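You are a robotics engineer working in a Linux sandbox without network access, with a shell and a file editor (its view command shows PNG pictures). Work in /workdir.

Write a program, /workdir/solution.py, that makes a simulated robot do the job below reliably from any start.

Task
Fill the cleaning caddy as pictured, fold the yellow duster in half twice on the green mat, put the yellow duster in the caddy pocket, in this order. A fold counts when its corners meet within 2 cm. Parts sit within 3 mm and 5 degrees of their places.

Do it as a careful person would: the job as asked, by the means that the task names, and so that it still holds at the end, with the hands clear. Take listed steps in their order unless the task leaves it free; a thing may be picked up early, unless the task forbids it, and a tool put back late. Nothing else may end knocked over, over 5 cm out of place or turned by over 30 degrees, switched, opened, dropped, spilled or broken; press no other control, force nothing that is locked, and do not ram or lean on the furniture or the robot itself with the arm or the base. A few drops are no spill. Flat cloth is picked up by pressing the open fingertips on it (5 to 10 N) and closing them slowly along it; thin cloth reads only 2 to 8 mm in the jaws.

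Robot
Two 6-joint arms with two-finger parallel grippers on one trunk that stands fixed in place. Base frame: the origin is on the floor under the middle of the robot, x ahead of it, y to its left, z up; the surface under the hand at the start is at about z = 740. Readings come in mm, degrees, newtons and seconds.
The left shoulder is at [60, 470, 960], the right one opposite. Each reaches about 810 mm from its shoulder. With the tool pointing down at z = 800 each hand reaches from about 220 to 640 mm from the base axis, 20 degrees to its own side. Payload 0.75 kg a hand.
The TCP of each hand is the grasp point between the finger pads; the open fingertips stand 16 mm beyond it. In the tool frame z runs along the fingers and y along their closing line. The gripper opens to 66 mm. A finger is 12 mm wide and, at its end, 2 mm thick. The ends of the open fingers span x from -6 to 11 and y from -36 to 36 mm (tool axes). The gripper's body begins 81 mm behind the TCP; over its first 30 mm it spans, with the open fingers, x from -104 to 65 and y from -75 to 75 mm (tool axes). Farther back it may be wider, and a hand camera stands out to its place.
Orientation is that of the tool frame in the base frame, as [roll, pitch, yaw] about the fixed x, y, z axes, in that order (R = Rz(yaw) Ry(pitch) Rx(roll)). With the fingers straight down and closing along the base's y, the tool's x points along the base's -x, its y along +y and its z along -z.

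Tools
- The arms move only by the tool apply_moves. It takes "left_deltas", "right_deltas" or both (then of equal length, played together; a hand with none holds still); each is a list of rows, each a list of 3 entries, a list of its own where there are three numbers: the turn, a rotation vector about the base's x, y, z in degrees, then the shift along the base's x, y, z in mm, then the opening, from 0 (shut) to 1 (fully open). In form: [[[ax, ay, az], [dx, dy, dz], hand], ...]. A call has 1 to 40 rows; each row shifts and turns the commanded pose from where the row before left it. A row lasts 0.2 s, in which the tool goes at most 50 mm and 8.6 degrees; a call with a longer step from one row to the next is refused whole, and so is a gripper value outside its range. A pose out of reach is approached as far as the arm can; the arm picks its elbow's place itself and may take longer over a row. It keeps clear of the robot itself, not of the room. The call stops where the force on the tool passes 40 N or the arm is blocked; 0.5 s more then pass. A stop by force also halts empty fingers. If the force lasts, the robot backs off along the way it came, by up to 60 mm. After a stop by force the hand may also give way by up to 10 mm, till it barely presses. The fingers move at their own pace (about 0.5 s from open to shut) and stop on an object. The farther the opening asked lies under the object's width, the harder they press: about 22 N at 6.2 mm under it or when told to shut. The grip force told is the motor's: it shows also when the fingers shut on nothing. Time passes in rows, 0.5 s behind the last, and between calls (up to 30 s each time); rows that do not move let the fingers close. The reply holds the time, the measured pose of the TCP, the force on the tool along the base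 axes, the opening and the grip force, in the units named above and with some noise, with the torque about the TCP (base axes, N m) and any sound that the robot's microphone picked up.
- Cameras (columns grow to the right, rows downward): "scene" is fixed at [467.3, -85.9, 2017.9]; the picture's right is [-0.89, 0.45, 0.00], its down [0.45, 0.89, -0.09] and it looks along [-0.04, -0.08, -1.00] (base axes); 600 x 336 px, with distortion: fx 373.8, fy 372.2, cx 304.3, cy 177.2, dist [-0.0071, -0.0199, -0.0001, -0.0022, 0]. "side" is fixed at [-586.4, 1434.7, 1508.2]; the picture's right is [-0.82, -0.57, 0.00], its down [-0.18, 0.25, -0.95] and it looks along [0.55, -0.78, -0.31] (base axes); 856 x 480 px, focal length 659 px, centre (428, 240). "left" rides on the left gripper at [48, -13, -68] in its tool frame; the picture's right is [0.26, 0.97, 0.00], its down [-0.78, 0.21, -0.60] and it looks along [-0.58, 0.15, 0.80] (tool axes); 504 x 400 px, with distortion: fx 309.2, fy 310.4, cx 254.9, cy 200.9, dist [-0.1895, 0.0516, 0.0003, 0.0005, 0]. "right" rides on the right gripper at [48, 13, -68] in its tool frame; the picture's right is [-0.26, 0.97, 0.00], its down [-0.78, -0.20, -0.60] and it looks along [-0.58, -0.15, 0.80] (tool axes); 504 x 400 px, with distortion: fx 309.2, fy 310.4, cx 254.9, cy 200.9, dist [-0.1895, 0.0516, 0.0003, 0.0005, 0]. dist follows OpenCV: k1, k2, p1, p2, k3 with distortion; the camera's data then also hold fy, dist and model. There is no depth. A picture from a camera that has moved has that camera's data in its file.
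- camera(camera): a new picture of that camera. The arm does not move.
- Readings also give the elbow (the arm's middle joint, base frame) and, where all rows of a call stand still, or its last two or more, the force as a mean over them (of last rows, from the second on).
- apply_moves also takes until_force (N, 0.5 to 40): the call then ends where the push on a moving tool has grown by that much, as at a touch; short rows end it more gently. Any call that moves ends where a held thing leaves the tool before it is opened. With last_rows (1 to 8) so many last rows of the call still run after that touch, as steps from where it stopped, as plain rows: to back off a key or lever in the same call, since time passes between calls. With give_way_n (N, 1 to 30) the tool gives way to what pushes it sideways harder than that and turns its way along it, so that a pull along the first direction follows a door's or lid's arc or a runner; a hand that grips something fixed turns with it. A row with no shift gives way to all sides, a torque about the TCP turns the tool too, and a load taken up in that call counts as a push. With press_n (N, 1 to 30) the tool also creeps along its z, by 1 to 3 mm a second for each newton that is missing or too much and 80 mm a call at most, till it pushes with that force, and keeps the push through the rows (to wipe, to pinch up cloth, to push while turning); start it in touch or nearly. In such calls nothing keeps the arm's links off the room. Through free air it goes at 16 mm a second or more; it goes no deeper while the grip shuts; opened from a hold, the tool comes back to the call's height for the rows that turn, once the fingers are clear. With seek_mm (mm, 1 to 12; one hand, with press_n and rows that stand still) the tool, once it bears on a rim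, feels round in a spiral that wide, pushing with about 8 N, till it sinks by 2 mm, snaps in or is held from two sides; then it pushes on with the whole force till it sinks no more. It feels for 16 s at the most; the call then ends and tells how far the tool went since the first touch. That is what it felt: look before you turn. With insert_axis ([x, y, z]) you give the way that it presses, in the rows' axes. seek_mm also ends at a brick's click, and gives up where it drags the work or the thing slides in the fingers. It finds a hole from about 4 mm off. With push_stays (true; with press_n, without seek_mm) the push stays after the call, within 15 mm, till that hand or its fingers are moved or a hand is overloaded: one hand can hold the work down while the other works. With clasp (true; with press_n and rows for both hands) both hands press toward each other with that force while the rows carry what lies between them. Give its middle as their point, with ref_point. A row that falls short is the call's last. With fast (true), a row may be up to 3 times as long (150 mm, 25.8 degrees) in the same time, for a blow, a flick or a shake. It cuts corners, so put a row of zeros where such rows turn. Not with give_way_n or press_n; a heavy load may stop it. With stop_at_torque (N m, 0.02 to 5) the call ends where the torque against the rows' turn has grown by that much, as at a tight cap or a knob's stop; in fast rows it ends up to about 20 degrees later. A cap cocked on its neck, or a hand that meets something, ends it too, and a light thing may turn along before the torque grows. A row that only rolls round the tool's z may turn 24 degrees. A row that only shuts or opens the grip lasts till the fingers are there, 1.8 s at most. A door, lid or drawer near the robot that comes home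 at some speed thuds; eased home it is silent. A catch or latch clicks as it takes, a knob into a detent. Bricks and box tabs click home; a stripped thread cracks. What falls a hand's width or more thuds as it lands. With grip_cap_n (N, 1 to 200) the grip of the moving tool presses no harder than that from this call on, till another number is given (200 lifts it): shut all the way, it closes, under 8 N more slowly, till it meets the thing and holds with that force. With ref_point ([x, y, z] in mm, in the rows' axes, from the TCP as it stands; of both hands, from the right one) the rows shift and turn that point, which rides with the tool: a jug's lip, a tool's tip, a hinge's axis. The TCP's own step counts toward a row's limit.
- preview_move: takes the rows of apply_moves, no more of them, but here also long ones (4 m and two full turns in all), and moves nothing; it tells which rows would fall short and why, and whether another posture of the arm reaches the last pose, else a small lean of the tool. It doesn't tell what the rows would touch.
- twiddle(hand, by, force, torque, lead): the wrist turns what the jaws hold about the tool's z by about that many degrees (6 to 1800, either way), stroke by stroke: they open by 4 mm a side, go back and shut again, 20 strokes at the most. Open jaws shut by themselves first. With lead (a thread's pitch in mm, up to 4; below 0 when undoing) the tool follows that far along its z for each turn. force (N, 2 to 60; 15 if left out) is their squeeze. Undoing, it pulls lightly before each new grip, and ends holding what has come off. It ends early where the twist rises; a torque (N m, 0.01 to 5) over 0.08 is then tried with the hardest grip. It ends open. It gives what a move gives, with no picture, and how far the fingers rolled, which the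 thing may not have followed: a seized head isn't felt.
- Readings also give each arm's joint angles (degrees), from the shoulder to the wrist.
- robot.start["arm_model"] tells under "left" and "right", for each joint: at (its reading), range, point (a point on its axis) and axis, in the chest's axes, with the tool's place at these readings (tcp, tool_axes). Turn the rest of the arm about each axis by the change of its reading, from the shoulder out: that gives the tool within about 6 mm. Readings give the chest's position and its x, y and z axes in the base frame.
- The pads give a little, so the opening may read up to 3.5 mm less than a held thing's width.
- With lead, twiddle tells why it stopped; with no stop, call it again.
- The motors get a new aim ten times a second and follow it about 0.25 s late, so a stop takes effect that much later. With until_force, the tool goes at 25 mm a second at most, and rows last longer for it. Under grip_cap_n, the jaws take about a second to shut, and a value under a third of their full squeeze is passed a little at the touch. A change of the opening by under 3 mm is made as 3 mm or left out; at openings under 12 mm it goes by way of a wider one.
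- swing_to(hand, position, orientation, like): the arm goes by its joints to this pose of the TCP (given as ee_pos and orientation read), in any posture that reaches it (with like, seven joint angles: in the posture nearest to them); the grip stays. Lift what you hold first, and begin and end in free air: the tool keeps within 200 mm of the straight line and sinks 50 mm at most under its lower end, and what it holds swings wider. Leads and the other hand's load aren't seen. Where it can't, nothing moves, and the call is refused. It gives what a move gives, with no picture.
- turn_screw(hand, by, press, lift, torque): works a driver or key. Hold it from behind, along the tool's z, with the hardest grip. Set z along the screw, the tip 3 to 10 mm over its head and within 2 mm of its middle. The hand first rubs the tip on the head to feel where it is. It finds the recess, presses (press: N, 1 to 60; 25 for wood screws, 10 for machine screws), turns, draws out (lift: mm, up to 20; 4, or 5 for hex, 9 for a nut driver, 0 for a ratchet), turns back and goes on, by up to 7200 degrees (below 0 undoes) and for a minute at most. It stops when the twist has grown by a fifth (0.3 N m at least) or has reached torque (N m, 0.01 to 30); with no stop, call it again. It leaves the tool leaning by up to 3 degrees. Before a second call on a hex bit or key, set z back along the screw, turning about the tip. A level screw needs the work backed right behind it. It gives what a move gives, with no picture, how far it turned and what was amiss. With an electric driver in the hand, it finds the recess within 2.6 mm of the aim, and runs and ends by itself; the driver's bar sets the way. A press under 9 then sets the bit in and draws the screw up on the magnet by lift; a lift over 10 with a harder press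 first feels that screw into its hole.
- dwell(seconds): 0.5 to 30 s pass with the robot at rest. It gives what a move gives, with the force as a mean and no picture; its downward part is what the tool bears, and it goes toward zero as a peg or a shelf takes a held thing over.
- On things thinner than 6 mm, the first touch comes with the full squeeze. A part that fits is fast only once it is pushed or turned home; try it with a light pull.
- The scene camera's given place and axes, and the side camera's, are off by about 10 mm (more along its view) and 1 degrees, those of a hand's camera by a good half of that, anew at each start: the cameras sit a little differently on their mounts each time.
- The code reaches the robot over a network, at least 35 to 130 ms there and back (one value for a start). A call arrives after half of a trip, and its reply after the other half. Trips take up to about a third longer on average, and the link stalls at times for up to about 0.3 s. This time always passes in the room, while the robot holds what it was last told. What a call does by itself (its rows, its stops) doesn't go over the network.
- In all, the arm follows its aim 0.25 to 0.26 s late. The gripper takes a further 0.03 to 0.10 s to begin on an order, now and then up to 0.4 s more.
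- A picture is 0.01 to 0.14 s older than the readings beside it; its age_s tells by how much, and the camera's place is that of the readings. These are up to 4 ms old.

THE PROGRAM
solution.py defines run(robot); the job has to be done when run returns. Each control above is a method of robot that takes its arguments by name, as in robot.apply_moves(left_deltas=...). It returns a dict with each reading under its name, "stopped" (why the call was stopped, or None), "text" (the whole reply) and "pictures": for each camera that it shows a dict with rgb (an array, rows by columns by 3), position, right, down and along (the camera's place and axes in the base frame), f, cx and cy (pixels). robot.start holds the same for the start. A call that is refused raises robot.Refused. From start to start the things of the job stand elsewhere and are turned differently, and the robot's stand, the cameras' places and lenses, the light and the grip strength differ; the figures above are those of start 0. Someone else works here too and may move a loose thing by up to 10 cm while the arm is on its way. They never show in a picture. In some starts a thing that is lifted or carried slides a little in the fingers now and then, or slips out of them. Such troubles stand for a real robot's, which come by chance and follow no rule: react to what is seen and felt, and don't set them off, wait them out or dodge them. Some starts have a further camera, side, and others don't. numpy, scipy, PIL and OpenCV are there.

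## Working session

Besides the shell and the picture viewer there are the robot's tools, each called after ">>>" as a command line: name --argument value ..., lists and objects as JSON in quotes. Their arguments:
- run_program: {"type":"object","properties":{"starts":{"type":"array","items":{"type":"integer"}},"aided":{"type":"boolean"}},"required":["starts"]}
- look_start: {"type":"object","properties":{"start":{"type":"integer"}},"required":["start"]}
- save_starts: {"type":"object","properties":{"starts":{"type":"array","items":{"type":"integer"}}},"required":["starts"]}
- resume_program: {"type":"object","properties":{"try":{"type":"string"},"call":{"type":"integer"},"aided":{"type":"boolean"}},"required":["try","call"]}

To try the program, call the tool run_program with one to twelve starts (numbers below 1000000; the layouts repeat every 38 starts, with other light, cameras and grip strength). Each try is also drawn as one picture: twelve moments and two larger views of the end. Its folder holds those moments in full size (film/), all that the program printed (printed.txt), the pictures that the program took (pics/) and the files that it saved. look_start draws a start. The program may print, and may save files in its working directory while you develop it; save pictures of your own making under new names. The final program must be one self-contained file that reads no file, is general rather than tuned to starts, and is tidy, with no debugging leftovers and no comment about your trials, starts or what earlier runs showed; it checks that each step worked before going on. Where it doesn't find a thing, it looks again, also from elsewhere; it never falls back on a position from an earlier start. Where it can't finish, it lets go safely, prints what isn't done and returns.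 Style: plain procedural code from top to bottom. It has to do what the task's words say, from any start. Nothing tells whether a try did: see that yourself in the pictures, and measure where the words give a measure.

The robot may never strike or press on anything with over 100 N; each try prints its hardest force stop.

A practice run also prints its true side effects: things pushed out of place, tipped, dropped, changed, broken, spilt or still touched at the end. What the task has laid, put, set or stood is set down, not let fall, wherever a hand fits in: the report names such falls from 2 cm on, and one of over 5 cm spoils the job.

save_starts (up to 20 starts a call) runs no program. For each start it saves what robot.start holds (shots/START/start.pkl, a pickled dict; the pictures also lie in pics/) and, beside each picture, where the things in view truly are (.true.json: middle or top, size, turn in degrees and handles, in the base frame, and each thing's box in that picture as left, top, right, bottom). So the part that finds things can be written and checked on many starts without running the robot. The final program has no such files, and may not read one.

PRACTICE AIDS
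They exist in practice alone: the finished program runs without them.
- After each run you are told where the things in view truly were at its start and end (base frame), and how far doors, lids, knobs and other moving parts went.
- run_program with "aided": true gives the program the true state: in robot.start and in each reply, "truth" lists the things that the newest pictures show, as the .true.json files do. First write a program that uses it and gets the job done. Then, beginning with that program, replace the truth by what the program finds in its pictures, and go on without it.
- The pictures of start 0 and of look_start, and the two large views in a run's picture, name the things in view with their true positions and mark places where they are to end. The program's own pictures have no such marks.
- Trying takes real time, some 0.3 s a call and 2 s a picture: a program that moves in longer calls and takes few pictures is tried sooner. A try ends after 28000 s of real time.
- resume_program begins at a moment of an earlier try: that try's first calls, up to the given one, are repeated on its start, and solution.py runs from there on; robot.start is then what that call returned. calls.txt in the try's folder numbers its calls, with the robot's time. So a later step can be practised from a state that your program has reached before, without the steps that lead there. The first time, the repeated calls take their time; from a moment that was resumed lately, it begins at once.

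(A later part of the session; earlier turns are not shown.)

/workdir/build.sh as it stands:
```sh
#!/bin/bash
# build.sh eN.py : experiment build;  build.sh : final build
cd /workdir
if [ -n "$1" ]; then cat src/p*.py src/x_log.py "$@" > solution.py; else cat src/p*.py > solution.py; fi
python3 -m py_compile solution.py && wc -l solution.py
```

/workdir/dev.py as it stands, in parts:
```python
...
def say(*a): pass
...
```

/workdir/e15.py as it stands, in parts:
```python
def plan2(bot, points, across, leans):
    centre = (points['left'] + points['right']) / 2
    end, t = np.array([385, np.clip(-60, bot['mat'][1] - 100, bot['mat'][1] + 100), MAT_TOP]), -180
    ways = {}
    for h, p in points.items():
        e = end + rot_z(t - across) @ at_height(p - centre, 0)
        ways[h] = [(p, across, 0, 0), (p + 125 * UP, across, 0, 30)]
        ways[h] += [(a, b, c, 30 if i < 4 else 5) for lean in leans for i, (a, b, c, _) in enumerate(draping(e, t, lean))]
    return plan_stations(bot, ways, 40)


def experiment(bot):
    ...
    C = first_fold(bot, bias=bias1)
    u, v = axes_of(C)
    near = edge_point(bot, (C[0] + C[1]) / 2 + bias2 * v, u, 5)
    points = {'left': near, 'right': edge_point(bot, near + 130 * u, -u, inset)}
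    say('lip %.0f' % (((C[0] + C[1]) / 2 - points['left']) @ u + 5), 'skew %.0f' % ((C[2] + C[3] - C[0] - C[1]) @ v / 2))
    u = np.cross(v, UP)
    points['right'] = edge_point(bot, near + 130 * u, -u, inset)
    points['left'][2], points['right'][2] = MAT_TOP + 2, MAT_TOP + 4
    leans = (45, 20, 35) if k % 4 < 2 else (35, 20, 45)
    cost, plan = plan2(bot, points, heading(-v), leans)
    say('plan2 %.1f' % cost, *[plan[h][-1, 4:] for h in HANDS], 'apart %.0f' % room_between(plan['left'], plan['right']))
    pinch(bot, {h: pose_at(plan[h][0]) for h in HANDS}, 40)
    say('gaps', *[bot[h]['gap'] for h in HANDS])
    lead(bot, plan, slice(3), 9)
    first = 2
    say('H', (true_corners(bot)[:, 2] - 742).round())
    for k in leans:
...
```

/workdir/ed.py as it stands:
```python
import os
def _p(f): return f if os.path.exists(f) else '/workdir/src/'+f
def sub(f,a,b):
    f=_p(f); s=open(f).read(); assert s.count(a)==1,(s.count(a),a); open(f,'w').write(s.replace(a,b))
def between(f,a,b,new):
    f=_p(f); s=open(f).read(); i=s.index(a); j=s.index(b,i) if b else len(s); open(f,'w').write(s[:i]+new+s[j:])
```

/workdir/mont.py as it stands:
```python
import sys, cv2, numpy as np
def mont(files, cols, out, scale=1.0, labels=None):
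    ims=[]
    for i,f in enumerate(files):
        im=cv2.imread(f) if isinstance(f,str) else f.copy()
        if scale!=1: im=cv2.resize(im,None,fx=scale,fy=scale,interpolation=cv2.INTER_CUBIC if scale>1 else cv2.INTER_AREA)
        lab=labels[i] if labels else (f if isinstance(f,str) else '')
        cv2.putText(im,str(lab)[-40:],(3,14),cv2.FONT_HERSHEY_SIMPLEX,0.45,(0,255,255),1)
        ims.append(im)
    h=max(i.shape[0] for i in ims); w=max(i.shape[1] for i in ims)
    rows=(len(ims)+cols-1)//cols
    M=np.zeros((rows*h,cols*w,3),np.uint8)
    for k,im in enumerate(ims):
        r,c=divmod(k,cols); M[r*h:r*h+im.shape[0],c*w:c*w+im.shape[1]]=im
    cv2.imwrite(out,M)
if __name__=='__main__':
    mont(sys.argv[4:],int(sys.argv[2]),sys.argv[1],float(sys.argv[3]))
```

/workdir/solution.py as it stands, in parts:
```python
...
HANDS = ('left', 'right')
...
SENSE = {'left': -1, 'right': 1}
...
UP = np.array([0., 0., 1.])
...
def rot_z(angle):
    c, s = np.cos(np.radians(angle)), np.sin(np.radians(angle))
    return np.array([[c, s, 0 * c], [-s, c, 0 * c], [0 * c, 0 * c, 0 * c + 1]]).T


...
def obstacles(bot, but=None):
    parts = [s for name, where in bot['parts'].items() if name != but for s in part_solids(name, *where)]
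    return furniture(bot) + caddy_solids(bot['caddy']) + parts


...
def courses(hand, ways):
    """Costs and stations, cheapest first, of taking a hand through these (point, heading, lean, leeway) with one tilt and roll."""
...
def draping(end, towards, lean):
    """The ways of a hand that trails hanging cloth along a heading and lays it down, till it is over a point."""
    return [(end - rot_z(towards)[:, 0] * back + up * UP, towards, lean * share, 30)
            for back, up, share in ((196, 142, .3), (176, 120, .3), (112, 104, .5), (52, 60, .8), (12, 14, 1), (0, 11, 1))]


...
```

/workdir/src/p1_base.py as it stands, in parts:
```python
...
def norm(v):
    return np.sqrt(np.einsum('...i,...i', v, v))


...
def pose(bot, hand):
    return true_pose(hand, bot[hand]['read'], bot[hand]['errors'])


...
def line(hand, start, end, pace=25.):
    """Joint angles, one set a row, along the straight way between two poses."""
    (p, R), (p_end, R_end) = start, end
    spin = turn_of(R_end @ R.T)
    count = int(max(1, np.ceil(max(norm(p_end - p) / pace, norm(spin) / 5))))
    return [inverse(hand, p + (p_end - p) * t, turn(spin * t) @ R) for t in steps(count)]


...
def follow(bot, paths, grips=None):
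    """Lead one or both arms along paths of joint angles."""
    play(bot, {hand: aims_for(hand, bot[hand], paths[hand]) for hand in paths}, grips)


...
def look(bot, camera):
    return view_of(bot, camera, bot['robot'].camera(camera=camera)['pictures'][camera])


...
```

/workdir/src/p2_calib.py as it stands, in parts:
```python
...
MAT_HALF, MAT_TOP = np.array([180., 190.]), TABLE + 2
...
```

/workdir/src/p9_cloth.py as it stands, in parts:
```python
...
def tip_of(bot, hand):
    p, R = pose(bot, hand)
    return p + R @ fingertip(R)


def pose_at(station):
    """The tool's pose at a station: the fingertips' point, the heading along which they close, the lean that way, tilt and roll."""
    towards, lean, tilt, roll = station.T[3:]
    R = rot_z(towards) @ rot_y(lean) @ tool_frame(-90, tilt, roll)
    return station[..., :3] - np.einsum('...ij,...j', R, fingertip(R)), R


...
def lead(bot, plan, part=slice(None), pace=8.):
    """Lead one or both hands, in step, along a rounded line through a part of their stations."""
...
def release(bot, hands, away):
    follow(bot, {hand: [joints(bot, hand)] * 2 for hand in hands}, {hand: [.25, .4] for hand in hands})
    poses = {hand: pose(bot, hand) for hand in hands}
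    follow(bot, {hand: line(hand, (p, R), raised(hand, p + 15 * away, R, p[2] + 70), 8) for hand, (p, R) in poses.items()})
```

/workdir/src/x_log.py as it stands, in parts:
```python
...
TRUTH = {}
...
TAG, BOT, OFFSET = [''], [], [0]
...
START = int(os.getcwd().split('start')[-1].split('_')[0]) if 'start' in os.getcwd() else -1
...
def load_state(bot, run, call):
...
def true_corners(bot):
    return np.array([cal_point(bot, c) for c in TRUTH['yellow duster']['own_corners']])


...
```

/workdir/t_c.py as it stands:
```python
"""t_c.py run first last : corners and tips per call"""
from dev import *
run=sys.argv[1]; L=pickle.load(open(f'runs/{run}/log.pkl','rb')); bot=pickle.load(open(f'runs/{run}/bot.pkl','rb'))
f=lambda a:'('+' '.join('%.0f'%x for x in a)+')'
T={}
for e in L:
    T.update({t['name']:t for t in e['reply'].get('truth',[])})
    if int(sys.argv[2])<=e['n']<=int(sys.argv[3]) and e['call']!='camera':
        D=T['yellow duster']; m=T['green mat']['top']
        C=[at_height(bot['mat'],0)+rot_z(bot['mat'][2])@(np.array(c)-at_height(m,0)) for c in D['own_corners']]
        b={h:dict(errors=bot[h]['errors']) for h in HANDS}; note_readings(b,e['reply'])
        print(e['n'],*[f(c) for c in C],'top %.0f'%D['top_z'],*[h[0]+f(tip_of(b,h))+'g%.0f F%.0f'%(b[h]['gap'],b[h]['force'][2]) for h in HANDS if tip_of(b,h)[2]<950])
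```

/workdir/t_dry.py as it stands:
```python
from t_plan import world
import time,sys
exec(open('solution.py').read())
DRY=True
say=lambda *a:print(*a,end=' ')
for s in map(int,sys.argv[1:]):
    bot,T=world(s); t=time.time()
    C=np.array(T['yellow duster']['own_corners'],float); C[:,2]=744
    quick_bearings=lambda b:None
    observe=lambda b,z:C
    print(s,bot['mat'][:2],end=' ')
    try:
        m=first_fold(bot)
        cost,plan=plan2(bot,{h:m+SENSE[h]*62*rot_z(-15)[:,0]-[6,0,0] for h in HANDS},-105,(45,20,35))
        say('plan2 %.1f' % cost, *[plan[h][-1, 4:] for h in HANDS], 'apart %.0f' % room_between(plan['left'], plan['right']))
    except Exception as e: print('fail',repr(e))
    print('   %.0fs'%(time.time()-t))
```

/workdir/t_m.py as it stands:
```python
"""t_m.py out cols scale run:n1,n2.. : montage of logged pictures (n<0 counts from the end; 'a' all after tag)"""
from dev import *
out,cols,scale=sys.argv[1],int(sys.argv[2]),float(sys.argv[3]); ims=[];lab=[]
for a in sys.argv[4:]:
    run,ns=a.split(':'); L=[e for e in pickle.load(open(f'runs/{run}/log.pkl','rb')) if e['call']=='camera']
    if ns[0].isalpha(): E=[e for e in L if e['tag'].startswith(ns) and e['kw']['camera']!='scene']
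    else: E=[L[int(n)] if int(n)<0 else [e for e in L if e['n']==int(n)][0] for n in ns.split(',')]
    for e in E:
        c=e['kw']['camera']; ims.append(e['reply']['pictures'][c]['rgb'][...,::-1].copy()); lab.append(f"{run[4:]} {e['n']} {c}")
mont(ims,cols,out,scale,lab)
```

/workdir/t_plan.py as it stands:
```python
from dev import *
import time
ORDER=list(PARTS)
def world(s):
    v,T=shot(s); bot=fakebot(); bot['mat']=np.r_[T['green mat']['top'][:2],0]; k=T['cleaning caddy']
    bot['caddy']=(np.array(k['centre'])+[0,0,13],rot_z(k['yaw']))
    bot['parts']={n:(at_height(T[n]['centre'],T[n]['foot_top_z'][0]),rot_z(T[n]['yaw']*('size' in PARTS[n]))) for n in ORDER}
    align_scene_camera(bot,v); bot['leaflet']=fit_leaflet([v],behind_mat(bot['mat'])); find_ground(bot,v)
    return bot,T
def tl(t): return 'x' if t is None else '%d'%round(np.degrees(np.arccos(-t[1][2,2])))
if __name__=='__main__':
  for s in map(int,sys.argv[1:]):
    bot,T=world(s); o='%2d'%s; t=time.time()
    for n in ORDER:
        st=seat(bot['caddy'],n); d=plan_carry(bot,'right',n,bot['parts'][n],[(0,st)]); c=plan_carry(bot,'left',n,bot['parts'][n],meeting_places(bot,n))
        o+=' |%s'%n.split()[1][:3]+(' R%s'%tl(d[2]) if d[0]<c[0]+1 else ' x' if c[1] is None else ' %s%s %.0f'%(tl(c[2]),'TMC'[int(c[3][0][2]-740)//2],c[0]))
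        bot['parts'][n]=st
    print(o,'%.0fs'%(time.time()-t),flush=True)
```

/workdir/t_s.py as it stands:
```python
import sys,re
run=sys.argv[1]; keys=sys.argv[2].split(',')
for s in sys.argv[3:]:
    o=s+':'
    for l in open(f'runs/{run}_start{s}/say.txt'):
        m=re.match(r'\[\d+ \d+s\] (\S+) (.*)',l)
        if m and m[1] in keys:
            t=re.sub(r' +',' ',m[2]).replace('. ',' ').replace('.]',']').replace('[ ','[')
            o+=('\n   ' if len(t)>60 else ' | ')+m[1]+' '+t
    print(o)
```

```bash
cd /workdir && sed -i "s/end, t = np.array(\[385, np.clip(-60, bot\['mat'\]\[1\] - 100, bot\['mat'\]\[1\] + 100), MAT_TOP\]), -180/end, t = np.array([380, -55, MAT_TOP]), -135/; s/leans = (45, 20, 35) if k % 4 < 2 else (35, 20, 45)/leans = (33, 10, 25) if k % 4 < 2 else (25, 10, 33)/" e15.py && sed -i "s/(45,20,35)/(33,10,25)/" t_dry.py && ./build.sh x_cloth.py e15.py && python3 t_dry.py 4 3
```

```text
2068 solution.py
4 [460.  15.] plan1 4.1 [5. 3. 0.] [ 25.   0. 180.] fail TypeError("'NoneType' object is not subscriptable")
   1s
3 [460. -85.] plan1 4.3 [-5.  6.  0.] [ 25.   0. 180.] fail TypeError("'NoneType' object is not subscriptable")
   1s
```

```bash
cd /workdir && cat > t_x.py <<'E'
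from t_plan import world
exec(open('solution.py').read())
bot,T=world(24); bot['parts']={}; S=obstacles(bot)
c=np.array([379,-70,742.]); end=np.array([380,-55,742.]); t=-135
for lean in (10,25,33):
  for h in HANDS:
    a=c+SENSE[h]*62*rot_z(-15)[:,0]; e=end+rot_z(t+90)[:,0]*SENSE[h]*62
    w=[(a,-105,0,0),(a+121*UP,-105,0,30)]+[(p,b,l,30 if i<4 else 5) for i,(p,b,l,_) in enumerate(draping(e,t,lean))]
    cs=courses(h,w); print(lean,h,[(int(s[0,5]),int(s[0,6])) for k,s in cs if s[0,6]==180][:40:2])
E
python3 t_x.py
```

```text
10 left [(0, 180), (-6, 180), (3, 180), (-15, 180), (-21, 180), (-27, 180), (-33, 180), (-39, 180)]
10 right []
25 left [(0, 180), (-6, 180), (-12, 180), (3, 180), (-21, 180), (-27, 180), (-33, 180), (-39, 180)]
25 right [(0, 180), (-3, 180), (-6, 180), (-9, 180), (-12, 180), (-15, 180), (-18, 180)]
33 left [(-3, 180), (-9, 180), (-12, 180), (-18, 180), (-24, 180), (-30, 180), (-36, 180), (-42, 180)]
33 right [(0, 180), (-3, 180), (9, 180), (12, 180), (15, 180), (18, 180), (21, 180), (-21, 180), (-24, 180)]
```

```bash
cd /workdir && python3 - <<'E'
from ed import *
between('p9_cloth.py','def draping(','def release(','''def draping(end, towards, lean):
    """The ways of a hand that trails hanging cloth along a heading and lays it down, till it is over a point."""
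    return [(end - rot_z(towards)[:, 0] * back + up * UP, towards, 15 + (lean - 15) * share, 30)
            for back, up, share in ((196, 142, 0), (176, 120, 0), (112, 104, 0), (52, 60, .6), (12, 14, 1), (0, 11, 1))]


''')
E
./build.sh x_cloth.py e15.py && python3 t_dry.py 4 3
```

```text
2068 solution.py
4 [460.  15.] plan1 4.2 [5. 6. 0.] [ 25.   0. 180.] plan2 9.0 [ 25. -21. 180.] [ 20.   0. 180.] apart 26    9s
3 [460. -85.] plan1 4.3 [-5.  6.  0.] [ 25.   0. 180.] plan2 8.9 [ 25. -24. 180.] [ 20.   0. 180.] apart 31    9s
```

>>> run_program --starts '[25,63,101,139,6,44,24,62,100]' --aided true

```text
start 25: the program ran to its end; ended at 151 s after 33 calls; force stops 0; side effects: none; picture: runs/028_start25/film.png
truly, at the start (base frame, mm): cleaning caddy middle [457.0, -351.0, 753.0], turned -86.0 degrees; contact spray can middle [427.0, 279.0, 792.0], turned 131.0 degrees; key polish bottle middle [557.0, 435.0, 788.0], turned 116.0 degrees; swab tube middle [473.0, 352.0, 782.0], turned -149.0 degrees; key brush middle [659.0, 313.0, 786.0], turned -10.0 degrees; head cleaner bottle middle [732.0, 371.0, 775.0], turned -66.0 degrees; fader grease pot middle [599.0, 293.0, 763.0], turned -95.0 degrees; dust blower middle [498.0, 279.0, 794.0], turned -48.0 degrees; cleaning cassette box middle [350.0, 383.0, 773.0], turned -75.0 degrees; screen wipes pack middle [316.0, 279.0, 770.0], turned -15.0 degrees; yellow duster middle [448.0, -10.0, 743.0], its own corners [[298.0, 131.0, 743.0], [306.0, -150.0, 744.0], [590.0, -146.0, 743.0], [581.0, 135.0, 743.0]], 100% lying open; green mat top [460.0, 15.0, 742.0], turned -90.0 degrees; caddy pocket top [384.0, -356.0, 746.0], turned -86.0 degrees; orange patch lead middle [455.0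, 562.0, 742.0]; purple patch lead middle [545.0, 562.0, 742.0]; caddy leaflet middle [744.0, 15.0, 873.0], turned -90.0 degrees
truly, at the end (base frame, mm): cleaning caddy middle [457.0, -351.0, 753.0], turned -86.0 degrees; contact spray can middle [427.0, 279.0, 792.0], turned 131.0 degrees; key polish bottle middle [557.0, 435.0, 788.0], turned 116.0 degrees; swab tube middle [473.0, 352.0, 782.0], turned -149.0 degrees; key brush middle [659.0, 313.0, 786.0], turned -10.0 degrees; head cleaner bottle middle [732.0, 371.0, 775.0], turned -66.0 degrees; fader grease pot middle [599.0, 293.0, 763.0], turned -95.0 degrees; dust blower middle [498.0, 279.0, 794.0], turned -48.0 degrees; cleaning cassette box middle [350.0, 383.0, 773.0], turned -75.0 degrees; screen wipes pack middle [316.0, 279.0, 770.0], turned -15.0 degrees; yellow duster middle [418.0, -23.0, 747.0], its own corners [[417.0, 86.0, 743.0], [423.0, 59.0, 743.0], [433.0, 59.0, 744.0], [423.0, 78.0, 743.0]], 29% lying open; green mat top [460.0, 15.0, 742.0], turned -90.0 degrees; caddy pocket top [384.0, -356.0, 746.0], turned -86.0 degrees; yellow patch lead middle [365.0, 637.0, 742.0]; yellow patch plug middle [343.0, 734.0, 745.0], turned -177.0 degrees; yellow patch plug middle [387.0, 734.0, 745.0], turned -176.0 degrees

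start 63: the program ran to its end; ended at 155 s after 38 calls; force stops 0; side effects: none; picture: runs/028_start63/film.png
truly, at the start (base frame, mm): cleaning caddy middle [457.0, -351.0, 753.0], turned -86.0 degrees; contact spray can middle [427.0, 279.0, 792.0], turned 131.0 degrees; key polish bottle middle [557.0, 435.0, 788.0], turned 116.0 degrees; swab tube middle [473.0, 352.0, 782.0], turned -149.0 degrees; key brush middle [659.0, 313.0, 786.0], turned -10.0 degrees; head cleaner bottle middle [732.0, 371.0, 775.0], turned -66.0 degrees; fader grease pot middle [599.0, 292.0, 763.0], turned -95.0 degrees; dust blower middle [498.0, 278.0, 794.0], turned -48.0 degrees; cleaning cassette box middle [350.0, 383.0, 773.0], turned -75.0 degrees; screen wipes pack middle [316.0, 279.0, 770.0], turned -15.0 degrees; yellow duster middle [448.0, -10.0, 743.0], its own corners [[298.0, 131.0, 743.0], [306.0, -150.0, 744.0], [590.0, -146.0, 743.0], [581.0, 135.0, 743.0]], 100% lying open; green mat top [460.0, 15.0, 742.0], turned -90.0 degrees; caddy pocket top [384.0, -356.0, 746.0], turned -86.0 degrees; caddy leaflet middle [744.0, 15.0, 873.0], turned -90.0 degrees
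truly, at the end (base frame, mm): cleaning caddy middle [457.0, -351.0, 753.0], turned -86.0 degrees; contact spray can middle [427.0, 279.0, 792.0], turned 131.0 degrees; key polish bottle middle [557.0, 435.0, 788.0], turned 116.0 degrees; swab tube middle [473.0, 352.0, 782.0], turned -149.0 degrees; key brush middle [659.0, 313.0, 786.0], turned -10.0 degrees; head cleaner bottle middle [732.0, 371.0, 775.0], turned -66.0 degrees; fader grease pot middle [599.0, 292.0, 763.0], turned -95.0 degrees; dust blower middle [498.0, 278.0, 794.0], turned -48.0 degrees; cleaning cassette box middle [350.0, 383.0, 773.0], turned -75.0 degrees; screen wipes pack middle [316.0, 279.0, 770.0], turned -15.0 degrees; yellow duster middle [417.0, -23.0, 749.0], its own corners [[436.0, 65.0, 748.0], [399.0, 73.0, 743.0], [415.0, 81.0, 743.0], [439.0, 56.0, 746.0]], 29% lying open; green mat top [460.0, 15.0, 742.0], turned -90.0 degrees; caddy pocket top [384.0, -356.0, 746.0], turned -86.0 degrees; yellow patch lead middle [365.0, 637.0, 742.0]; orange patch plug middle [433.0, 659.0, 745.0], turned -177.0 degrees; orange patch lead middle [455.0, 562.0, 742.0]

start 101: the program ran to its end; ended at 152 s after 35 calls; force stops 0; side effects: none; picture: runs/028_start101/film.png
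truly, at the start (base frame, mm): cleaning caddy middle [457.0, -351.0, 753.0], turned -86.0 degrees; contact spray can middle [427.0, 279.0, 792.0], turned 131.0 degrees; key polish bottle middle [557.0, 435.0, 788.0], turned 116.0 degrees; swab tube middle [473.0, 352.0, 782.0], turned -149.0 degrees; key brush middle [659.0, 313.0, 786.0], turned -10.0 degrees; head cleaner bottle middle [732.0, 371.0, 775.0], turned -66.0 degrees; fader grease pot middle [599.0, 292.0, 763.0], turned -95.0 degrees; dust blower middle [498.0, 278.0, 794.0], turned -48.0 degrees; cleaning cassette box middle [350.0, 383.0, 773.0], turned -75.0 degrees; screen wipes pack middle [316.0, 279.0, 770.0], turned -15.0 degrees; yellow duster middle [448.0, -10.0, 743.0], its own corners [[298.0, 131.0, 743.0], [306.0, -150.0, 744.0], [590.0, -146.0, 743.0], [581.0, 135.0, 743.0]], 100% lying open; green mat top [460.0, 15.0, 742.0], turned -90.0 degrees; caddy pocket top [384.0, -356.0, 746.0], turned -86.0 degrees; orange patch lead middle [455.0, 562.0, 742.0]; purple patch lead middle [545.0, 562.0, 742.0]; caddy leaflet middle [744.0, 15.0, 873.0], turned -90.0 degrees
truly, at the end (base frame, mm): cleaning caddy middle [457.0, -351.0, 753.0], turned -86.0 degrees; contact spray can middle [427.0, 279.0, 792.0], turned 131.0 degrees; key polish bottle middle [557.0, 435.0, 788.0], turned 116.0 degrees; swab tube middle [473.0, 352.0, 782.0], turned -149.0 degrees; key brush middle [659.0, 313.0, 786.0], turned -10.0 degrees; head cleaner bottle middle [732.0, 371.0, 775.0], turned -66.0 degrees; fader grease pot middle [599.0, 292.0, 763.0], turned -95.0 degrees; dust blower middle [498.0, 278.0, 794.0], turned -48.0 degrees; cleaning cassette box middle [350.0, 383.0, 773.0], turned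 -75.0 degrees; screen wipes pack middle [316.0, 279.0, 770.0], turned -15.0 degrees; yellow duster middle [423.0, -29.0, 748.0], its own corners [[422.0, 61.0, 747.0], [441.0, 53.0, 743.0], [425.0, 72.0, 743.0], [435.0, 63.0, 746.0]], 28% lying open; green mat top [460.0, 15.0, 742.0], turned -90.0 degrees; caddy pocket top [384.0, -356.0, 746.0], turned -86.0 degrees; yellow patch lead middle [365.0, 637.0, 742.0]; orange patch lead middle [455.0, 562.0, 742.0]; orange patch plug middle [477.0, 659.0, 745.0], turned -176.0 degrees

start 139: the program ran to its end; ended at 161 s after 41 calls; force stops 0; side effects: none; picture: runs/028_start139/film.png
truly, at the start (base frame, mm): cleaning caddy middle [457.0, -351.0, 753.0], turned -86.0 degrees; contact spray can middle [427.0, 279.0, 792.0], turned 131.0 degrees; key polish bottle middle [557.0, 435.0, 788.0], turned 116.0 degrees; swab tube middle [473.0, 352.0, 782.0], turned -149.0 degrees; key brush middle [659.0, 313.0, 786.0], turned -10.0 degrees; head cleaner bottle middle [732.0, 371.0, 775.0], turned -66.0 degrees; fader grease pot middle [599.0, 292.0, 763.0], turned -95.0 degrees; dust blower middle [498.0, 278.0, 794.0], turned -48.0 degrees; cleaning cassette box middle [350.0, 383.0, 773.0], turned -75.0 degrees; screen wipes pack middle [316.0, 279.0, 770.0], turned -15.0 degrees; yellow duster middle [448.0, -10.0, 743.0], its own corners [[298.0, 131.0, 743.0], [306.0, -150.0, 744.0], [590.0, -146.0, 743.0], [581.0, 135.0, 743.0]], 100% lying open; green mat top [460.0, 15.0, 742.0], turned -90.0 degrees; caddy pocket top [384.0, -356.0, 746.0], turned -86.0 degrees; yellow patch plug middle [343.0, 734.0, 745.0], turned -177.0 degrees; yellow patch plug middle [387.0, 734.0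, 745.0], turned -176.0 degrees; yellow patch lead middle [365.0, 637.0, 742.0]
truly, at the end (base frame, mm): cleaning caddy middle [457.0, -351.0, 753.0], turned -86.0 degrees; contact spray can middle [427.0, 279.0, 792.0], turned 131.0 degrees; key polish bottle middle [557.0, 435.0, 788.0], turned 116.0 degrees; swab tube middle [473.0, 352.0, 782.0], turned -149.0 degrees; key brush middle [659.0, 313.0, 786.0], turned -10.0 degrees; head cleaner bottle middle [732.0, 371.0, 775.0], turned -66.0 degrees; fader grease pot middle [599.0, 292.0, 763.0], turned -95.0 degrees; dust blower middle [498.0, 278.0, 794.0], turned -48.0 degrees; cleaning cassette box middle [350.0, 383.0, 773.0], turned -75.0 degrees; screen wipes pack middle [316.0, 279.0, 770.0], turned -15.0 degrees; yellow duster middle [422.0, -17.0, 746.0], its own corners [[415.0, 75.0, 748.0], [429.0, 85.0, 743.0], [422.0, 83.0, 745.0], [433.0, 67.0, 747.0]], 29% lying open; green mat top [460.0, 15.0, 742.0], turned -90.0 degrees; caddy pocket top [384.0, -356.0, 746.0], turned -86.0 degrees; yellow patch lead middle [365.0, 637.0, 742.0]; yellow patch plug middle [343.0, 734.0, 745.0], turned -177.0 degrees; yellow patch plug middle [387.0, 734.0, 745.0], turned -176.0 degrees

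start 6: the program ran to its end; ended at 155 s after 33 calls; force stops 0; side effects: none; picture: runs/028_start6/film.png
truly, at the start (base frame, mm): cleaning caddy middle [464.0, -347.0, 753.0], turned -80.0 degrees; contact spray can middle [631.0, 370.0, 792.0], turned 12.0 degrees; key polish bottle middle [752.0, 305.0, 788.0], turned -61.0 degrees; swab tube middle [378.0, 331.0, 782.0], turned -53.0 degrees; key brush middle [497.0, 314.0, 786.0], turned -1.0 degrees; head cleaner bottle middle [391.0, 260.0, 775.0], turned -114.0 degrees; fader grease pot middle [303.0, 300.0, 763.0], turned 80.0 degrees; dust blower middle [585.0, 444.0, 794.0], turned -179.0 degrees; cleaning cassette box middle [437.0, 412.0, 773.0], turned -73.0 degrees; screen wipes pack middle [563.0, 325.0, 770.0], turned 84.0 degrees; yellow duster middle [449.0, 23.0, 743.0], its own corners [[302.0, 168.0, 743.0], [304.0, -113.0, 744.0], [587.0, -116.0, 743.0], [586.0, 165.0, 743.0]], 100% lying open; green mat top [460.0, 15.0, 742.0], turned -90.0 degrees; caddy pocket top [392.0, -359.0, 746.0], turned -80.0 degrees; yellow patch plug middle [343.0, 734.0, 745.0], turned -177.0 degrees; yellow patch plug middle [387.0, 734.0, 745.0], turned -176.0 degrees; yellow patch lead middle [365.0, 637.0, 742.0]
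truly, at the end (base frame, mm): cleaning caddy middle [464.0, -347.0, 753.0], turned -80.0 degrees; contact spray can middle [631.0, 370.0, 792.0], turned 12.0 degrees; key polish bottle middle [752.0, 305.0, 788.0], turned -61.0 degrees; swab tube middle [378.0, 331.0, 782.0], turned -53.0 degrees; key brush middle [497.0, 314.0, 786.0], turned -1.0 degrees; head cleaner bottle middle [391.0, 260.0, 775.0], turned -114.0 degrees; fader grease pot middle [303.0, 300.0, 763.0], turned 80.0 degrees; dust blower middle [585.0, 444.0, 794.0], turned -179.0 degrees; cleaning cassette box middle [437.0, 412.0, 773.0], turned -73.0 degrees; screen wipes pack middle [563.0, 325.0, 770.0], turned 84.0 degrees; yellow duster middle [426.0, -20.0, 747.0], its own corners [[428.0, 82.0, 746.0], [415.0, 71.0, 743.0], [432.0, 71.0, 744.0], [436.0, 73.0, 744.0]], 27% lying open; green mat top [460.0, 15.0, 742.0], turned -90.0 degrees; caddy pocket top [392.0, -359.0, 746.0], turned -80.0 degrees; yellow patch lead middle [365.0, 637.0, 742.0]; yellow patch plug middle [343.0, 734.0, 745.0], turned -177.0 degrees; yellow patch plug middle [387.0, 734.0, 745.0], turned -176.0 degrees

start 44: the program ran to its end; ended at 161 s after 35 calls; force stops 0; side effects: none; picture: runs/028_start44/film.png
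truly, at the start (base frame, mm): cleaning caddy middle [464.0, -347.0, 753.0], turned -80.0 degrees; contact spray can middle [631.0, 370.0, 792.0], turned 12.0 degrees; key polish bottle middle [752.0, 305.0, 788.0], turned -61.0 degrees; swab tube middle [378.0, 331.0, 782.0], turned -53.0 degrees; key brush middle [497.0, 314.0, 786.0], turned -1.0 degrees; head cleaner bottle middle [391.0, 260.0, 775.0], turned -114.0 degrees; fader grease pot middle [303.0, 300.0, 763.0], turned 80.0 degrees; dust blower middle [585.0, 444.0, 794.0], turned -179.0 degrees; cleaning cassette box middle [437.0, 412.0, 773.0], turned -73.0 degrees; screen wipes pack middle [563.0, 325.0, 770.0], turned 84.0 degrees; yellow duster middle [449.0, 23.0, 743.0], its own corners [[302.0, 168.0, 743.0], [304.0, -113.0, 744.0], [587.0, -116.0, 743.0], [586.0, 165.0, 743.0]], 100% lying open; green mat top [460.0, 15.0, 742.0], turned -90.0 degrees; caddy pocket top [392.0, -359.0, 746.0], turned -80.0 degrees
truly, at the end (base frame, mm): cleaning caddy middle [464.0, -347.0, 753.0], turned -80.0 degrees; contact spray can middle [631.0, 370.0, 792.0], turned 12.0 degrees; key polish bottle middle [752.0, 305.0, 788.0], turned -61.0 degrees; swab tube middle [378.0, 331.0, 782.0], turned -53.0 degrees; key brush middle [497.0, 314.0, 786.0], turned -1.0 degrees; head cleaner bottle middle [391.0, 260.0, 775.0], turned -114.0 degrees; fader grease pot middle [303.0, 300.0, 763.0], turned 80.0 degrees; dust blower middle [585.0, 444.0, 794.0], turned -179.0 degrees; cleaning cassette box middle [437.0, 412.0, 773.0], turned -73.0 degrees; screen wipes pack middle [563.0, 325.0, 770.0], turned 84.0 degrees; yellow duster middle [430.0, -22.0, 748.0], its own corners [[432.0, 70.0, 746.0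], [412.0, 55.0, 743.0], [425.0, 78.0, 743.0], [427.0, 81.0, 745.0]], 28% lying open; green mat top [460.0, 15.0, 742.0], turned -90.0 degrees; caddy pocket top [392.0, -359.0, 746.0], turned -80.0 degrees; yellow patch lead middle [365.0, 637.0, 742.0]; yellow patch plug middle [343.0, 734.0, 745.0], turned -177.0 degrees; yellow patch plug middle [387.0, 734.0, 745.0], turned -176.0 degrees

start 24: the program ran to its end; ended at 155 s after 35 calls; force stops 0; side effects: none; picture: runs/028_start24/film.png
truly, at the start (base frame, mm): cleaning caddy middle [533.0, -518.0, 753.0], turned -92.0 degrees; contact spray can middle [695.0, 291.0, 792.0], turned 4.0 degrees; key polish bottle middle [628.0, 195.0, 788.0], turned 156.0 degrees; swab tube middle [468.0, 201.0, 782.0], turned -130.0 degrees; key brush middle [349.0, 369.0, 786.0], turned -141.0 degrees; head cleaner bottle middle [567.0, 247.0, 775.0], turned 18.0 degrees; fader grease pot middle [524.0, 349.0, 763.0], turned 174.0 degrees; dust blower middle [386.0, 174.0, 794.0], turned 65.0 degrees; cleaning cassette box middle [334.0, 254.0, 773.0], turned -90.0 degrees; screen wipes pack middle [310.0, 158.0, 770.0], turned 12.0 degrees; yellow duster middle [457.0, -100.0, 743.0], its own corners [[298.0, 31.0, 743.0], [324.0, -249.0, 744.0], [607.0, -227.0, 743.0], [581.0, 53.0, 743.0]], 100% lying open; green mat top [460.0, -85.0, 742.0], turned -90.0 degrees; caddy pocket top [460.0, -515.0, 746.0], turned -92.0 degrees; yellow patch plug middle [343.0, 634.0, 745.0], turned -177.0 degrees; yellow patch plug middle [387.0, 634.0, 745.0], turned -176.0 degrees; modular synth middle [490.0, 805.0, 772.0], turned -90.0 degrees
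truly, at the end (base frame, mm): cleaning caddy middle [533.0, -518.0, 753.0], turned -92.0 degrees; contact spray can middle [695.0, 291.0, 792.0], turned 4.0 degrees; key polish bottle middle [628.0, 195.0, 788.0], turned 156.0 degrees; swab tube middle [468.0, 201.0, 782.0], turned -130.0 degrees; key brush middle [349.0, 369.0, 786.0], turned -141.0 degrees; head cleaner bottle middle [567.0, 247.0, 775.0], turned 18.0 degrees; fader grease pot middle [524.0, 349.0, 763.0], turned 174.0 degrees; dust blower middle [386.0, 174.0, 794.0], turned 65.0 degrees; cleaning cassette box middle [334.0, 254.0, 773.0], turned -90.0 degrees; screen wipes pack middle [310.0, 158.0, 770.0], turned 12.0 degrees; yellow duster middle [423.0, -23.0, 749.0], its own corners [[464.0, 46.0, 748.0], [430.0, 45.0, 743.0], [425.0, 78.0, 743.0], [413.0, 86.0, 743.0]], 29% lying open; green mat top [460.0, -85.0, 742.0], turned -90.0 degrees; caddy pocket top [460.0, -515.0, 746.0], turned -92.0 degrees; yellow patch plug middle [343.0, 634.0, 745.0], turned -177.0 degrees; yellow patch plug middle [387.0, 634.0, 745.0], turned -176.0 degrees; yellow patch lead middle [365.0, 537.0, 742.0]

start 62: the program ran to its end; ended at 171 s after 39 calls; force stops 0; side effects: none; picture: runs/028_start62/film.png
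truly, at the start (base frame, mm): cleaning caddy middle [533.0, -518.0, 753.0], turned -92.0 degrees; contact spray can middle [695.0, 291.0, 792.0], turned 4.0 degrees; key polish bottle middle [628.0, 195.0, 788.0], turned 156.0 degrees; swab tube middle [468.0, 201.0, 782.0], turned -130.0 degrees; key brush middle [349.0, 369.0, 786.0], turned -141.0 degrees; head cleaner bottle middle [567.0, 247.0, 775.0], turned 18.0 degrees; fader grease pot middle [524.0, 349.0, 763.0], turned 174.0 degrees; dust blower middle [386.0, 174.0, 794.0], turned 65.0 degrees; cleaning cassette box middle [334.0, 254.0, 773.0], turned -90.0 degrees; screen wipes pack middle [310.0, 158.0, 770.0], turned 12.0 degrees; yellow duster middle [457.0, -100.0, 743.0], its own corners [[298.0, 31.0, 743.0], [324.0, -249.0, 744.0], [607.0, -227.0, 743.0], [581.0, 53.0, 743.0]], 100% lying open; green mat top [460.0, -85.0, 742.0], turned -90.0 degrees; caddy pocket top [460.0, -515.0, 746.0], turned -92.0 degrees; caddy leaflet middle [743.0, -65.0, 873.0], turned -88.0 degrees
truly, at the end (base frame, mm): cleaning caddy middle [533.0, -518.0, 753.0], turned -92.0 degrees; contact spray can middle [695.0, 291.0, 792.0], turned 4.0 degrees; key polish bottle middle [628.0, 195.0, 788.0], turned 156.0 degrees; swab tube middle [468.0, 201.0, 782.0], turned -130.0 degrees; key brush middle [349.0, 369.0, 786.0], turned -141.0 degrees; head cleaner bottle middle [567.0, 247.0, 775.0], turned 18.0 degrees; fader grease pot middle [524.0, 349.0, 763.0], turned 174.0 degrees; dust blower middle [386.0, 174.0, 794.0], turned 65.0 degrees; cleaning cassette box middle [334.0, 254.0, 773.0], turned -90.0 degrees; screen wipes pack middle [310.0, 158.0, 770.0], turned 12.0 degrees; yellow duster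 middle [415.0, -14.0, 748.0], its own corners [[426.0, 78.0, 747.0], [398.0, 78.0, 743.0], [416.0, 81.0, 743.0], [429.0, 75.0, 746.0]], 27% lying open; green mat top [460.0, -85.0, 742.0], turned -90.0 degrees; caddy pocket top [460.0, -515.0, 746.0], turned -92.0 degrees; yellow patch plug middle [343.0, 634.0, 745.0], turned -177.0 degrees; yellow patch plug middle [387.0, 634.0, 745.0], turned -176.0 degrees; yellow patch lead middle [365.0, 537.0, 742.0]

start 100: the program ran to its end; ended at 154 s after 35 calls; force stops 0; side effects: none; picture: runs/028_start100/film.png
truly, at the start (base frame, mm): cleaning caddy middle [533.0, -518.0, 753.0], turned -92.0 degrees; contact spray can middle [695.0, 291.0, 792.0], turned 4.0 degrees; key polish bottle middle [628.0, 195.0, 788.0], turned 156.0 degrees; swab tube middle [468.0, 201.0, 782.0], turned -130.0 degrees; key brush middle [349.0, 369.0, 786.0], turned -141.0 degrees; head cleaner bottle middle [567.0, 247.0, 775.0], turned 18.0 degrees; fader grease pot middle [524.0, 349.0, 763.0], turned 174.0 degrees; dust blower middle [386.0, 174.0, 794.0], turned 65.0 degrees; cleaning cassette box middle [334.0, 254.0, 773.0], turned -90.0 degrees; screen wipes pack middle [310.0, 158.0, 770.0], turned 12.0 degrees; yellow duster middle [457.0, -100.0, 743.0], its own corners [[298.0, 31.0, 743.0], [324.0, -249.0, 744.0], [607.0, -227.0, 743.0], [581.0, 53.0, 743.0]], 100% lying open; green mat top [460.0, -85.0, 742.0], turned -90.0 degrees; caddy pocket top [460.0, -515.0, 746.0], turned -92.0 degrees
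truly, at the end (base frame, mm): cleaning caddy middle [533.0, -518.0, 753.0], turned -92.0 degrees; contact spray can middle [695.0, 291.0, 792.0], turned 4.0 degrees; key polish bottle middle [628.0, 195.0, 788.0], turned 156.0 degrees; swab tube middle [468.0, 201.0, 782.0], turned -130.0 degrees; key brush middle [349.0, 369.0, 786.0], turned -141.0 degrees; head cleaner bottle middle [567.0, 247.0, 775.0], turned 18.0 degrees; fader grease pot middle [524.0, 349.0, 763.0], turned 174.0 degrees; dust blower middle [386.0, 174.0, 794.0], turned 65.0 degrees; cleaning cassette box middle [334.0, 254.0, 773.0], turned -90.0 degrees; screen wipes pack middle [310.0, 158.0, 770.0], turned 12.0 degrees; yellow duster middle [420.0, -17.0, 748.0], its own corners [[420.0, 85.0, 746.0], [414.0, 71.0, 743.0], [428.0, 69.0, 744.0], [423.0, 81.0, 743.0]], 28% lying open; green mat top [460.0, -85.0, 742.0], turned -90.0 degrees; caddy pocket top [460.0, -515.0, 746.0], turned -92.0 degrees; yellow patch plug middle [343.0, 634.0, 745.0], turned -177.0 degrees; yellow patch plug middle [387.0, 634.0, 745.0], turned -176.0 degrees; yellow patch lead middle [365.0, 537.0, 742.0]
```

```bash
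cd /workdir && python3 t_s.py 028 cfg,gaps,H1,RESULT,lip,H,R 25 63 101 139 6 44 24 62 100; cat > t_r.py <<'E'
from dev import *
import re
for s in sys.argv[2:]:
    o=s
    for l in open(f'runs/{sys.argv[1]}_start{s}/say.txt'):
        if ' D ' in l:
            n=np.array(re.findall(r'-?\d+',l.split(' D ')[1]),float); d=np.c_[n[1:4],n[4:7],np.zeros(3)]@rot_z(45)
            o+=' | %d: along %s lat %s'%(n[0],d[:,0].round().astype(int),d[:,1].round().astype(int))
    print(o)
E
python3 t_r.py 028 25 63 101 139 6 44 24 62 100; python3 t_m.py v/a.png 5 0.75 028_start25:-1 028_start63:-1 028_start101:-1 028_start139:-1 028_start6:-1 028_start44:-1 028_start24:-1 028_start62:-1 028_start100:-1
```

```text
25: | cfg 0 0 0 | gaps 2.2 2.2 | H1 [14 20 14 16] | RESULT [8 -2] [1 -2] | lip 7 skew -6 | gaps 6.2 8.6 | H [15 18 10 13] | R 31 764.0
63: | cfg 3 4 0 | gaps 3.5 3.7 | H1 [14 18 14 16] | RESULT [7 -4] [4 -2] | lip 9 skew -5 | gaps 3.2 4.4 | H [22 19 13 21] | R 44 784.0
101: | cfg 6 0 4 | gaps 3.0 5.0 | H1 [36 20 14 21] | RESULT [-6 -11] [-2 -12] | lip 16 skew -7 | gaps 2.0 6.9 | H [17 11 12 17] | R 25 777.0
139: | cfg 0 4 4 | gaps 2.5 2.2 | H1 [14 20 14 15] | RESULT [7 -3] [4 -2] | lip 8 skew -7 | gaps 3.9 4.8 | H [10 8 8 12] | R 20 765.0
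6: | cfg 3 0 8 | gaps 3.8 2.6 | H1 [13 18 14 17] | RESULT [8 -3] [1 -2] | lip 8 skew -6 | gaps 3.2 1.7 | H [18 20 12 16] | R 21 773.0
44: | cfg 6 4 8 | gaps 4.7 2.8 | H1 [28 16 12 4] | RESULT [-20 -14] [1 -13] | lip 11 skew -3 | gaps 2.2 1.9 | H [17 15 12 16] | R 30 771.0
24: | cfg 6 0 4 | gaps 1.8 2.2 | H1 [29 19 14 3] | RESULT [-22 -13] [1 -15] | lip 11 skew -5 | gaps 2.0 1.8 | H [17 23 12 21] | R 65 774.0
62: | cfg 0 4 4 | gaps 2.1 2.2 | H1 [15 20 14 17] | RESULT [8 -3] [4 -2] | lip 9 skew -5 | gaps 2.8 8.0 | H [19 23 12 17] | R 31 772.0
100: | cfg 3 0 8 | gaps 3.1 2.7 | H1 [18 16 14 17] | RESULT [10 -3] [2 -0] | lip 7 skew -6 | gaps 3.6 1.9 | H [18 22 15 16] | R 18 772.0
25 | 33: along [-14  -4  -1] lat [-17 -26  -9] | 10: along [-18 -11  -2] lat [-26 -35  -9] | 25: along [-14  -7  -1] lat [-23 -30  -9]
63 | 33: along [-15  -1  -1] lat [ 12   8 -11] | 10: along [-21  -6  -4] lat [ 25  21 -11] | 25: along [-21  -4  -4] lat [32 26 -8]
101 | 25: along [-16  -4  -5] lat [ 4 17  6] | 10: along [-10   1   2] lat [ 0 14  4] | 33: along [ 8 11 11] lat [-19   5  -8]
139 | 25: along [-4 -1 -5] lat [14 12 -6] | 10: along [ 1  1 -3] lat [12 11 -8] | 33: along [16  8  5] lat [ -3   1 -18]
6 | 33: along [-14   0   1] lat [ -8 -23 -12] | 10: along [-18  -7  -1] lat [  1 -11 -11] | 25: along [-18  -5  -2] lat [  1 -11 -12]
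44 | 33: along [-22   0   0] lat [-1  0 16] | 10: along [-28  -1   1] lat [ 4  8 16] | 25: along [-25   0   4] lat [ 4 10 11]
24 | 33: along [-40  -8 -10] lat [33 39 57] | 10: along [-47  -7  -8] lat [47 51 65] | 25: along [-25  -4  -6] lat [23 51 64]
62 | 33: along [-16  -1   1] lat [18  8 -4] | 10: along [-19  -5   1] lat [19  9 -4] | 25: along [-19  -4   1] lat [19  9 -4]
100 | 25: along [-16  -5  -1] lat [ -5 -19  -6] | 10: along [-16  -8  -1] lat [ -4 -15  -4] | 33: along [-13  -5  -1] lat [ -5 -16  -4]
```

View /workdir/v/a.png

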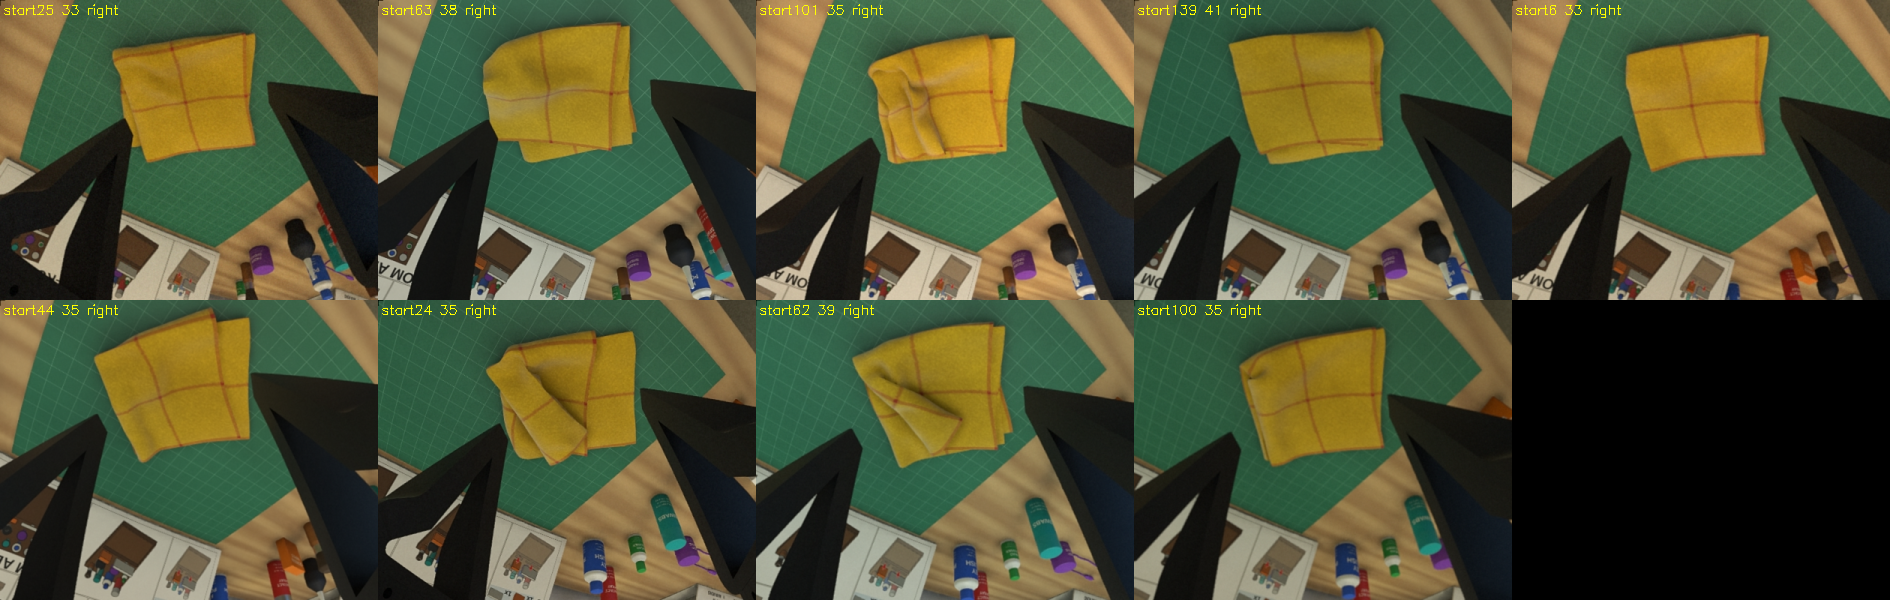

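```bash
cd /workdir && grep -E "plan2| H |gaps" runs/028_start100/say.txt runs/028_start6/say.txt | cut -c1-150; python3 t_c.py 028_start100 22 27; cat > e16.py <<'E'
VARIANTS = {
    'base': dict(),
    'high': dict(pro=((196, 142), (176, 120), (112, 104), (52, 60), (12, 28), (0, 26))),
    'low': dict(pro=((196, 142), (176, 120), (122, 104), (82, 60), (42, 6), (0, 5))),
    'fast': dict(pace=25),
    'spread': dict(spread=4),
    'slack': dict(spread=-4),
    'lean45': dict(lean=45),
    'slow': dict(pace=3),
}


def experiment(bot):
    RUN, CALL, TILT = {100: ('028_start100', 24, -24), 6: ('028_start6', 22, -21)}[START]
    load_state(bot, RUN, CALL)
    TAG[0] = 'yellow duster 2'
    t, end = -135, np.array([380, -55, MAT_TOP])
    half = norm(tip_of(bot, 'left') - tip_of(bot, 'right')) / 2
    frame = rot_z(t + 180)
    for name, var in VARIANTS.items():
        pro = var.get('pro', ((196, 142), (176, 120), (112, 104), (52, 60), (12, 14), (0, 11)))
        lean = var.get('lean', 30)
        leans = {'left': [15, 15, 15, .8 * lean, lean, lean], 'right': [42, 36, 20, .8 * lean, lean, lean]}
        plan = {h: np.array([[*(end + frame @ [b, -SENSE[h] * (half + var.get('spread', 0)), up]), t, l, TILT * (h == 'left'), 180] for (b, up), l in zip(pro, leans[h])]) for h in HANDS}
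        if name != 'base':
            lead(bot, {h: np.array([last[h], plan[h][0] - np.r_[frame[:, 0] * 60, 0, 20 * (h == 'right'), 0, 0], plan[h][0]]) for h in HANDS}, pace=12)
        else:
            follow(bot, {h: line(h, pose(bot, h), pose_at(plan[h][0]), 8) for h in HANDS})
            look(bot, 'left')
        lead(bot, plan, pace=var.get('pace', 7))
        T = (true_corners(bot) - tip_of(bot, 'left')) @ frame
        say('V', name, T[:, 0].round(), T[:, 1].round(), '%.0f' % max(norm(a - b) for a in T for b in T), TRUTH['yellow duster']['top_z'], bot['left']['gap'], bot['right']['gap'])
        look(bot, 'left')
        last = {h: plan[h][-1] for h in HANDS}
E
./build.sh x_cloth.py e16.py
```

```text
runs/028_start100/say.txt:[11 34s] gaps 3.1 2.7
runs/028_start100/say.txt:[18 64s] plan2 8.5 [ 33. -21. 180.] [ 28.   0. 180.] apart 28
runs/028_start100/say.txt:[23 92s] gaps 3.6 1.9
runs/028_start100/say.txt:[24 101s] H [18. 22. 15. 16.]
runs/028_start6/say.txt:[10 32s] gaps 3.8 2.6
runs/028_start6/say.txt:[16 64s] plan2 8.6 [ 25. -21. 180.] [ 20.   0. 180.] apart 28
runs/028_start6/say.txt:[21 95s] gaps 3.2 1.7
runs/028_start6/say.txt:[22 103s] H [18. 20. 12. 16.]
22 (346 86 745) (280 -188 746) (282 -190 743) (355 81 743) top 755 l(314 -53 749)g40 F2 r(438 -85 750)g40 F2
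23 (342 75 745) (287 -176 745) (289 -174 743) (347 67 743) top 762 l(316 -52 744)g4 F3 r(438 -84 744)g2 F5
24 (485 142 760) (461 118 764) (475 119 757) (481 133 758) top 900 l(473 129 884)g3 F-1 r(561 39 883)g2 F0
25 (423 85 745) (415 70 743) (433 68 743) (426 80 743) top 770 l(336 -8 754)g3 F2 r(424 -99 754)g2 F-3
26 (488 139 759) (465 122 762) (480 125 756) (482 131 757) top 899 l(472 130 884)g3 F-1 r(560 38 881)g2 F-0
27 (426 83 747) (417 69 743) (431 67 744) (428 79 743) top 770 l(337 -8 754)g3 F2 r(425 -99 755)g2 F-3
2056 solution.py
```

```bash
cd /workdir && sed -i "s/('028_start100', 24, -24)/('028_start100', 24, -21)/" e16.py && ./build.sh x_cloth.py e16.py && sed -n 22,26p runs/028_start100/calls.txt | cut -c1-100
```

```text
2056 solution.py
22 86.6 s apply_moves
23 92.0 s apply_moves
24 100.7 s apply_moves
25 108.9 s apply_moves
26 114.3 s apply_moves
```

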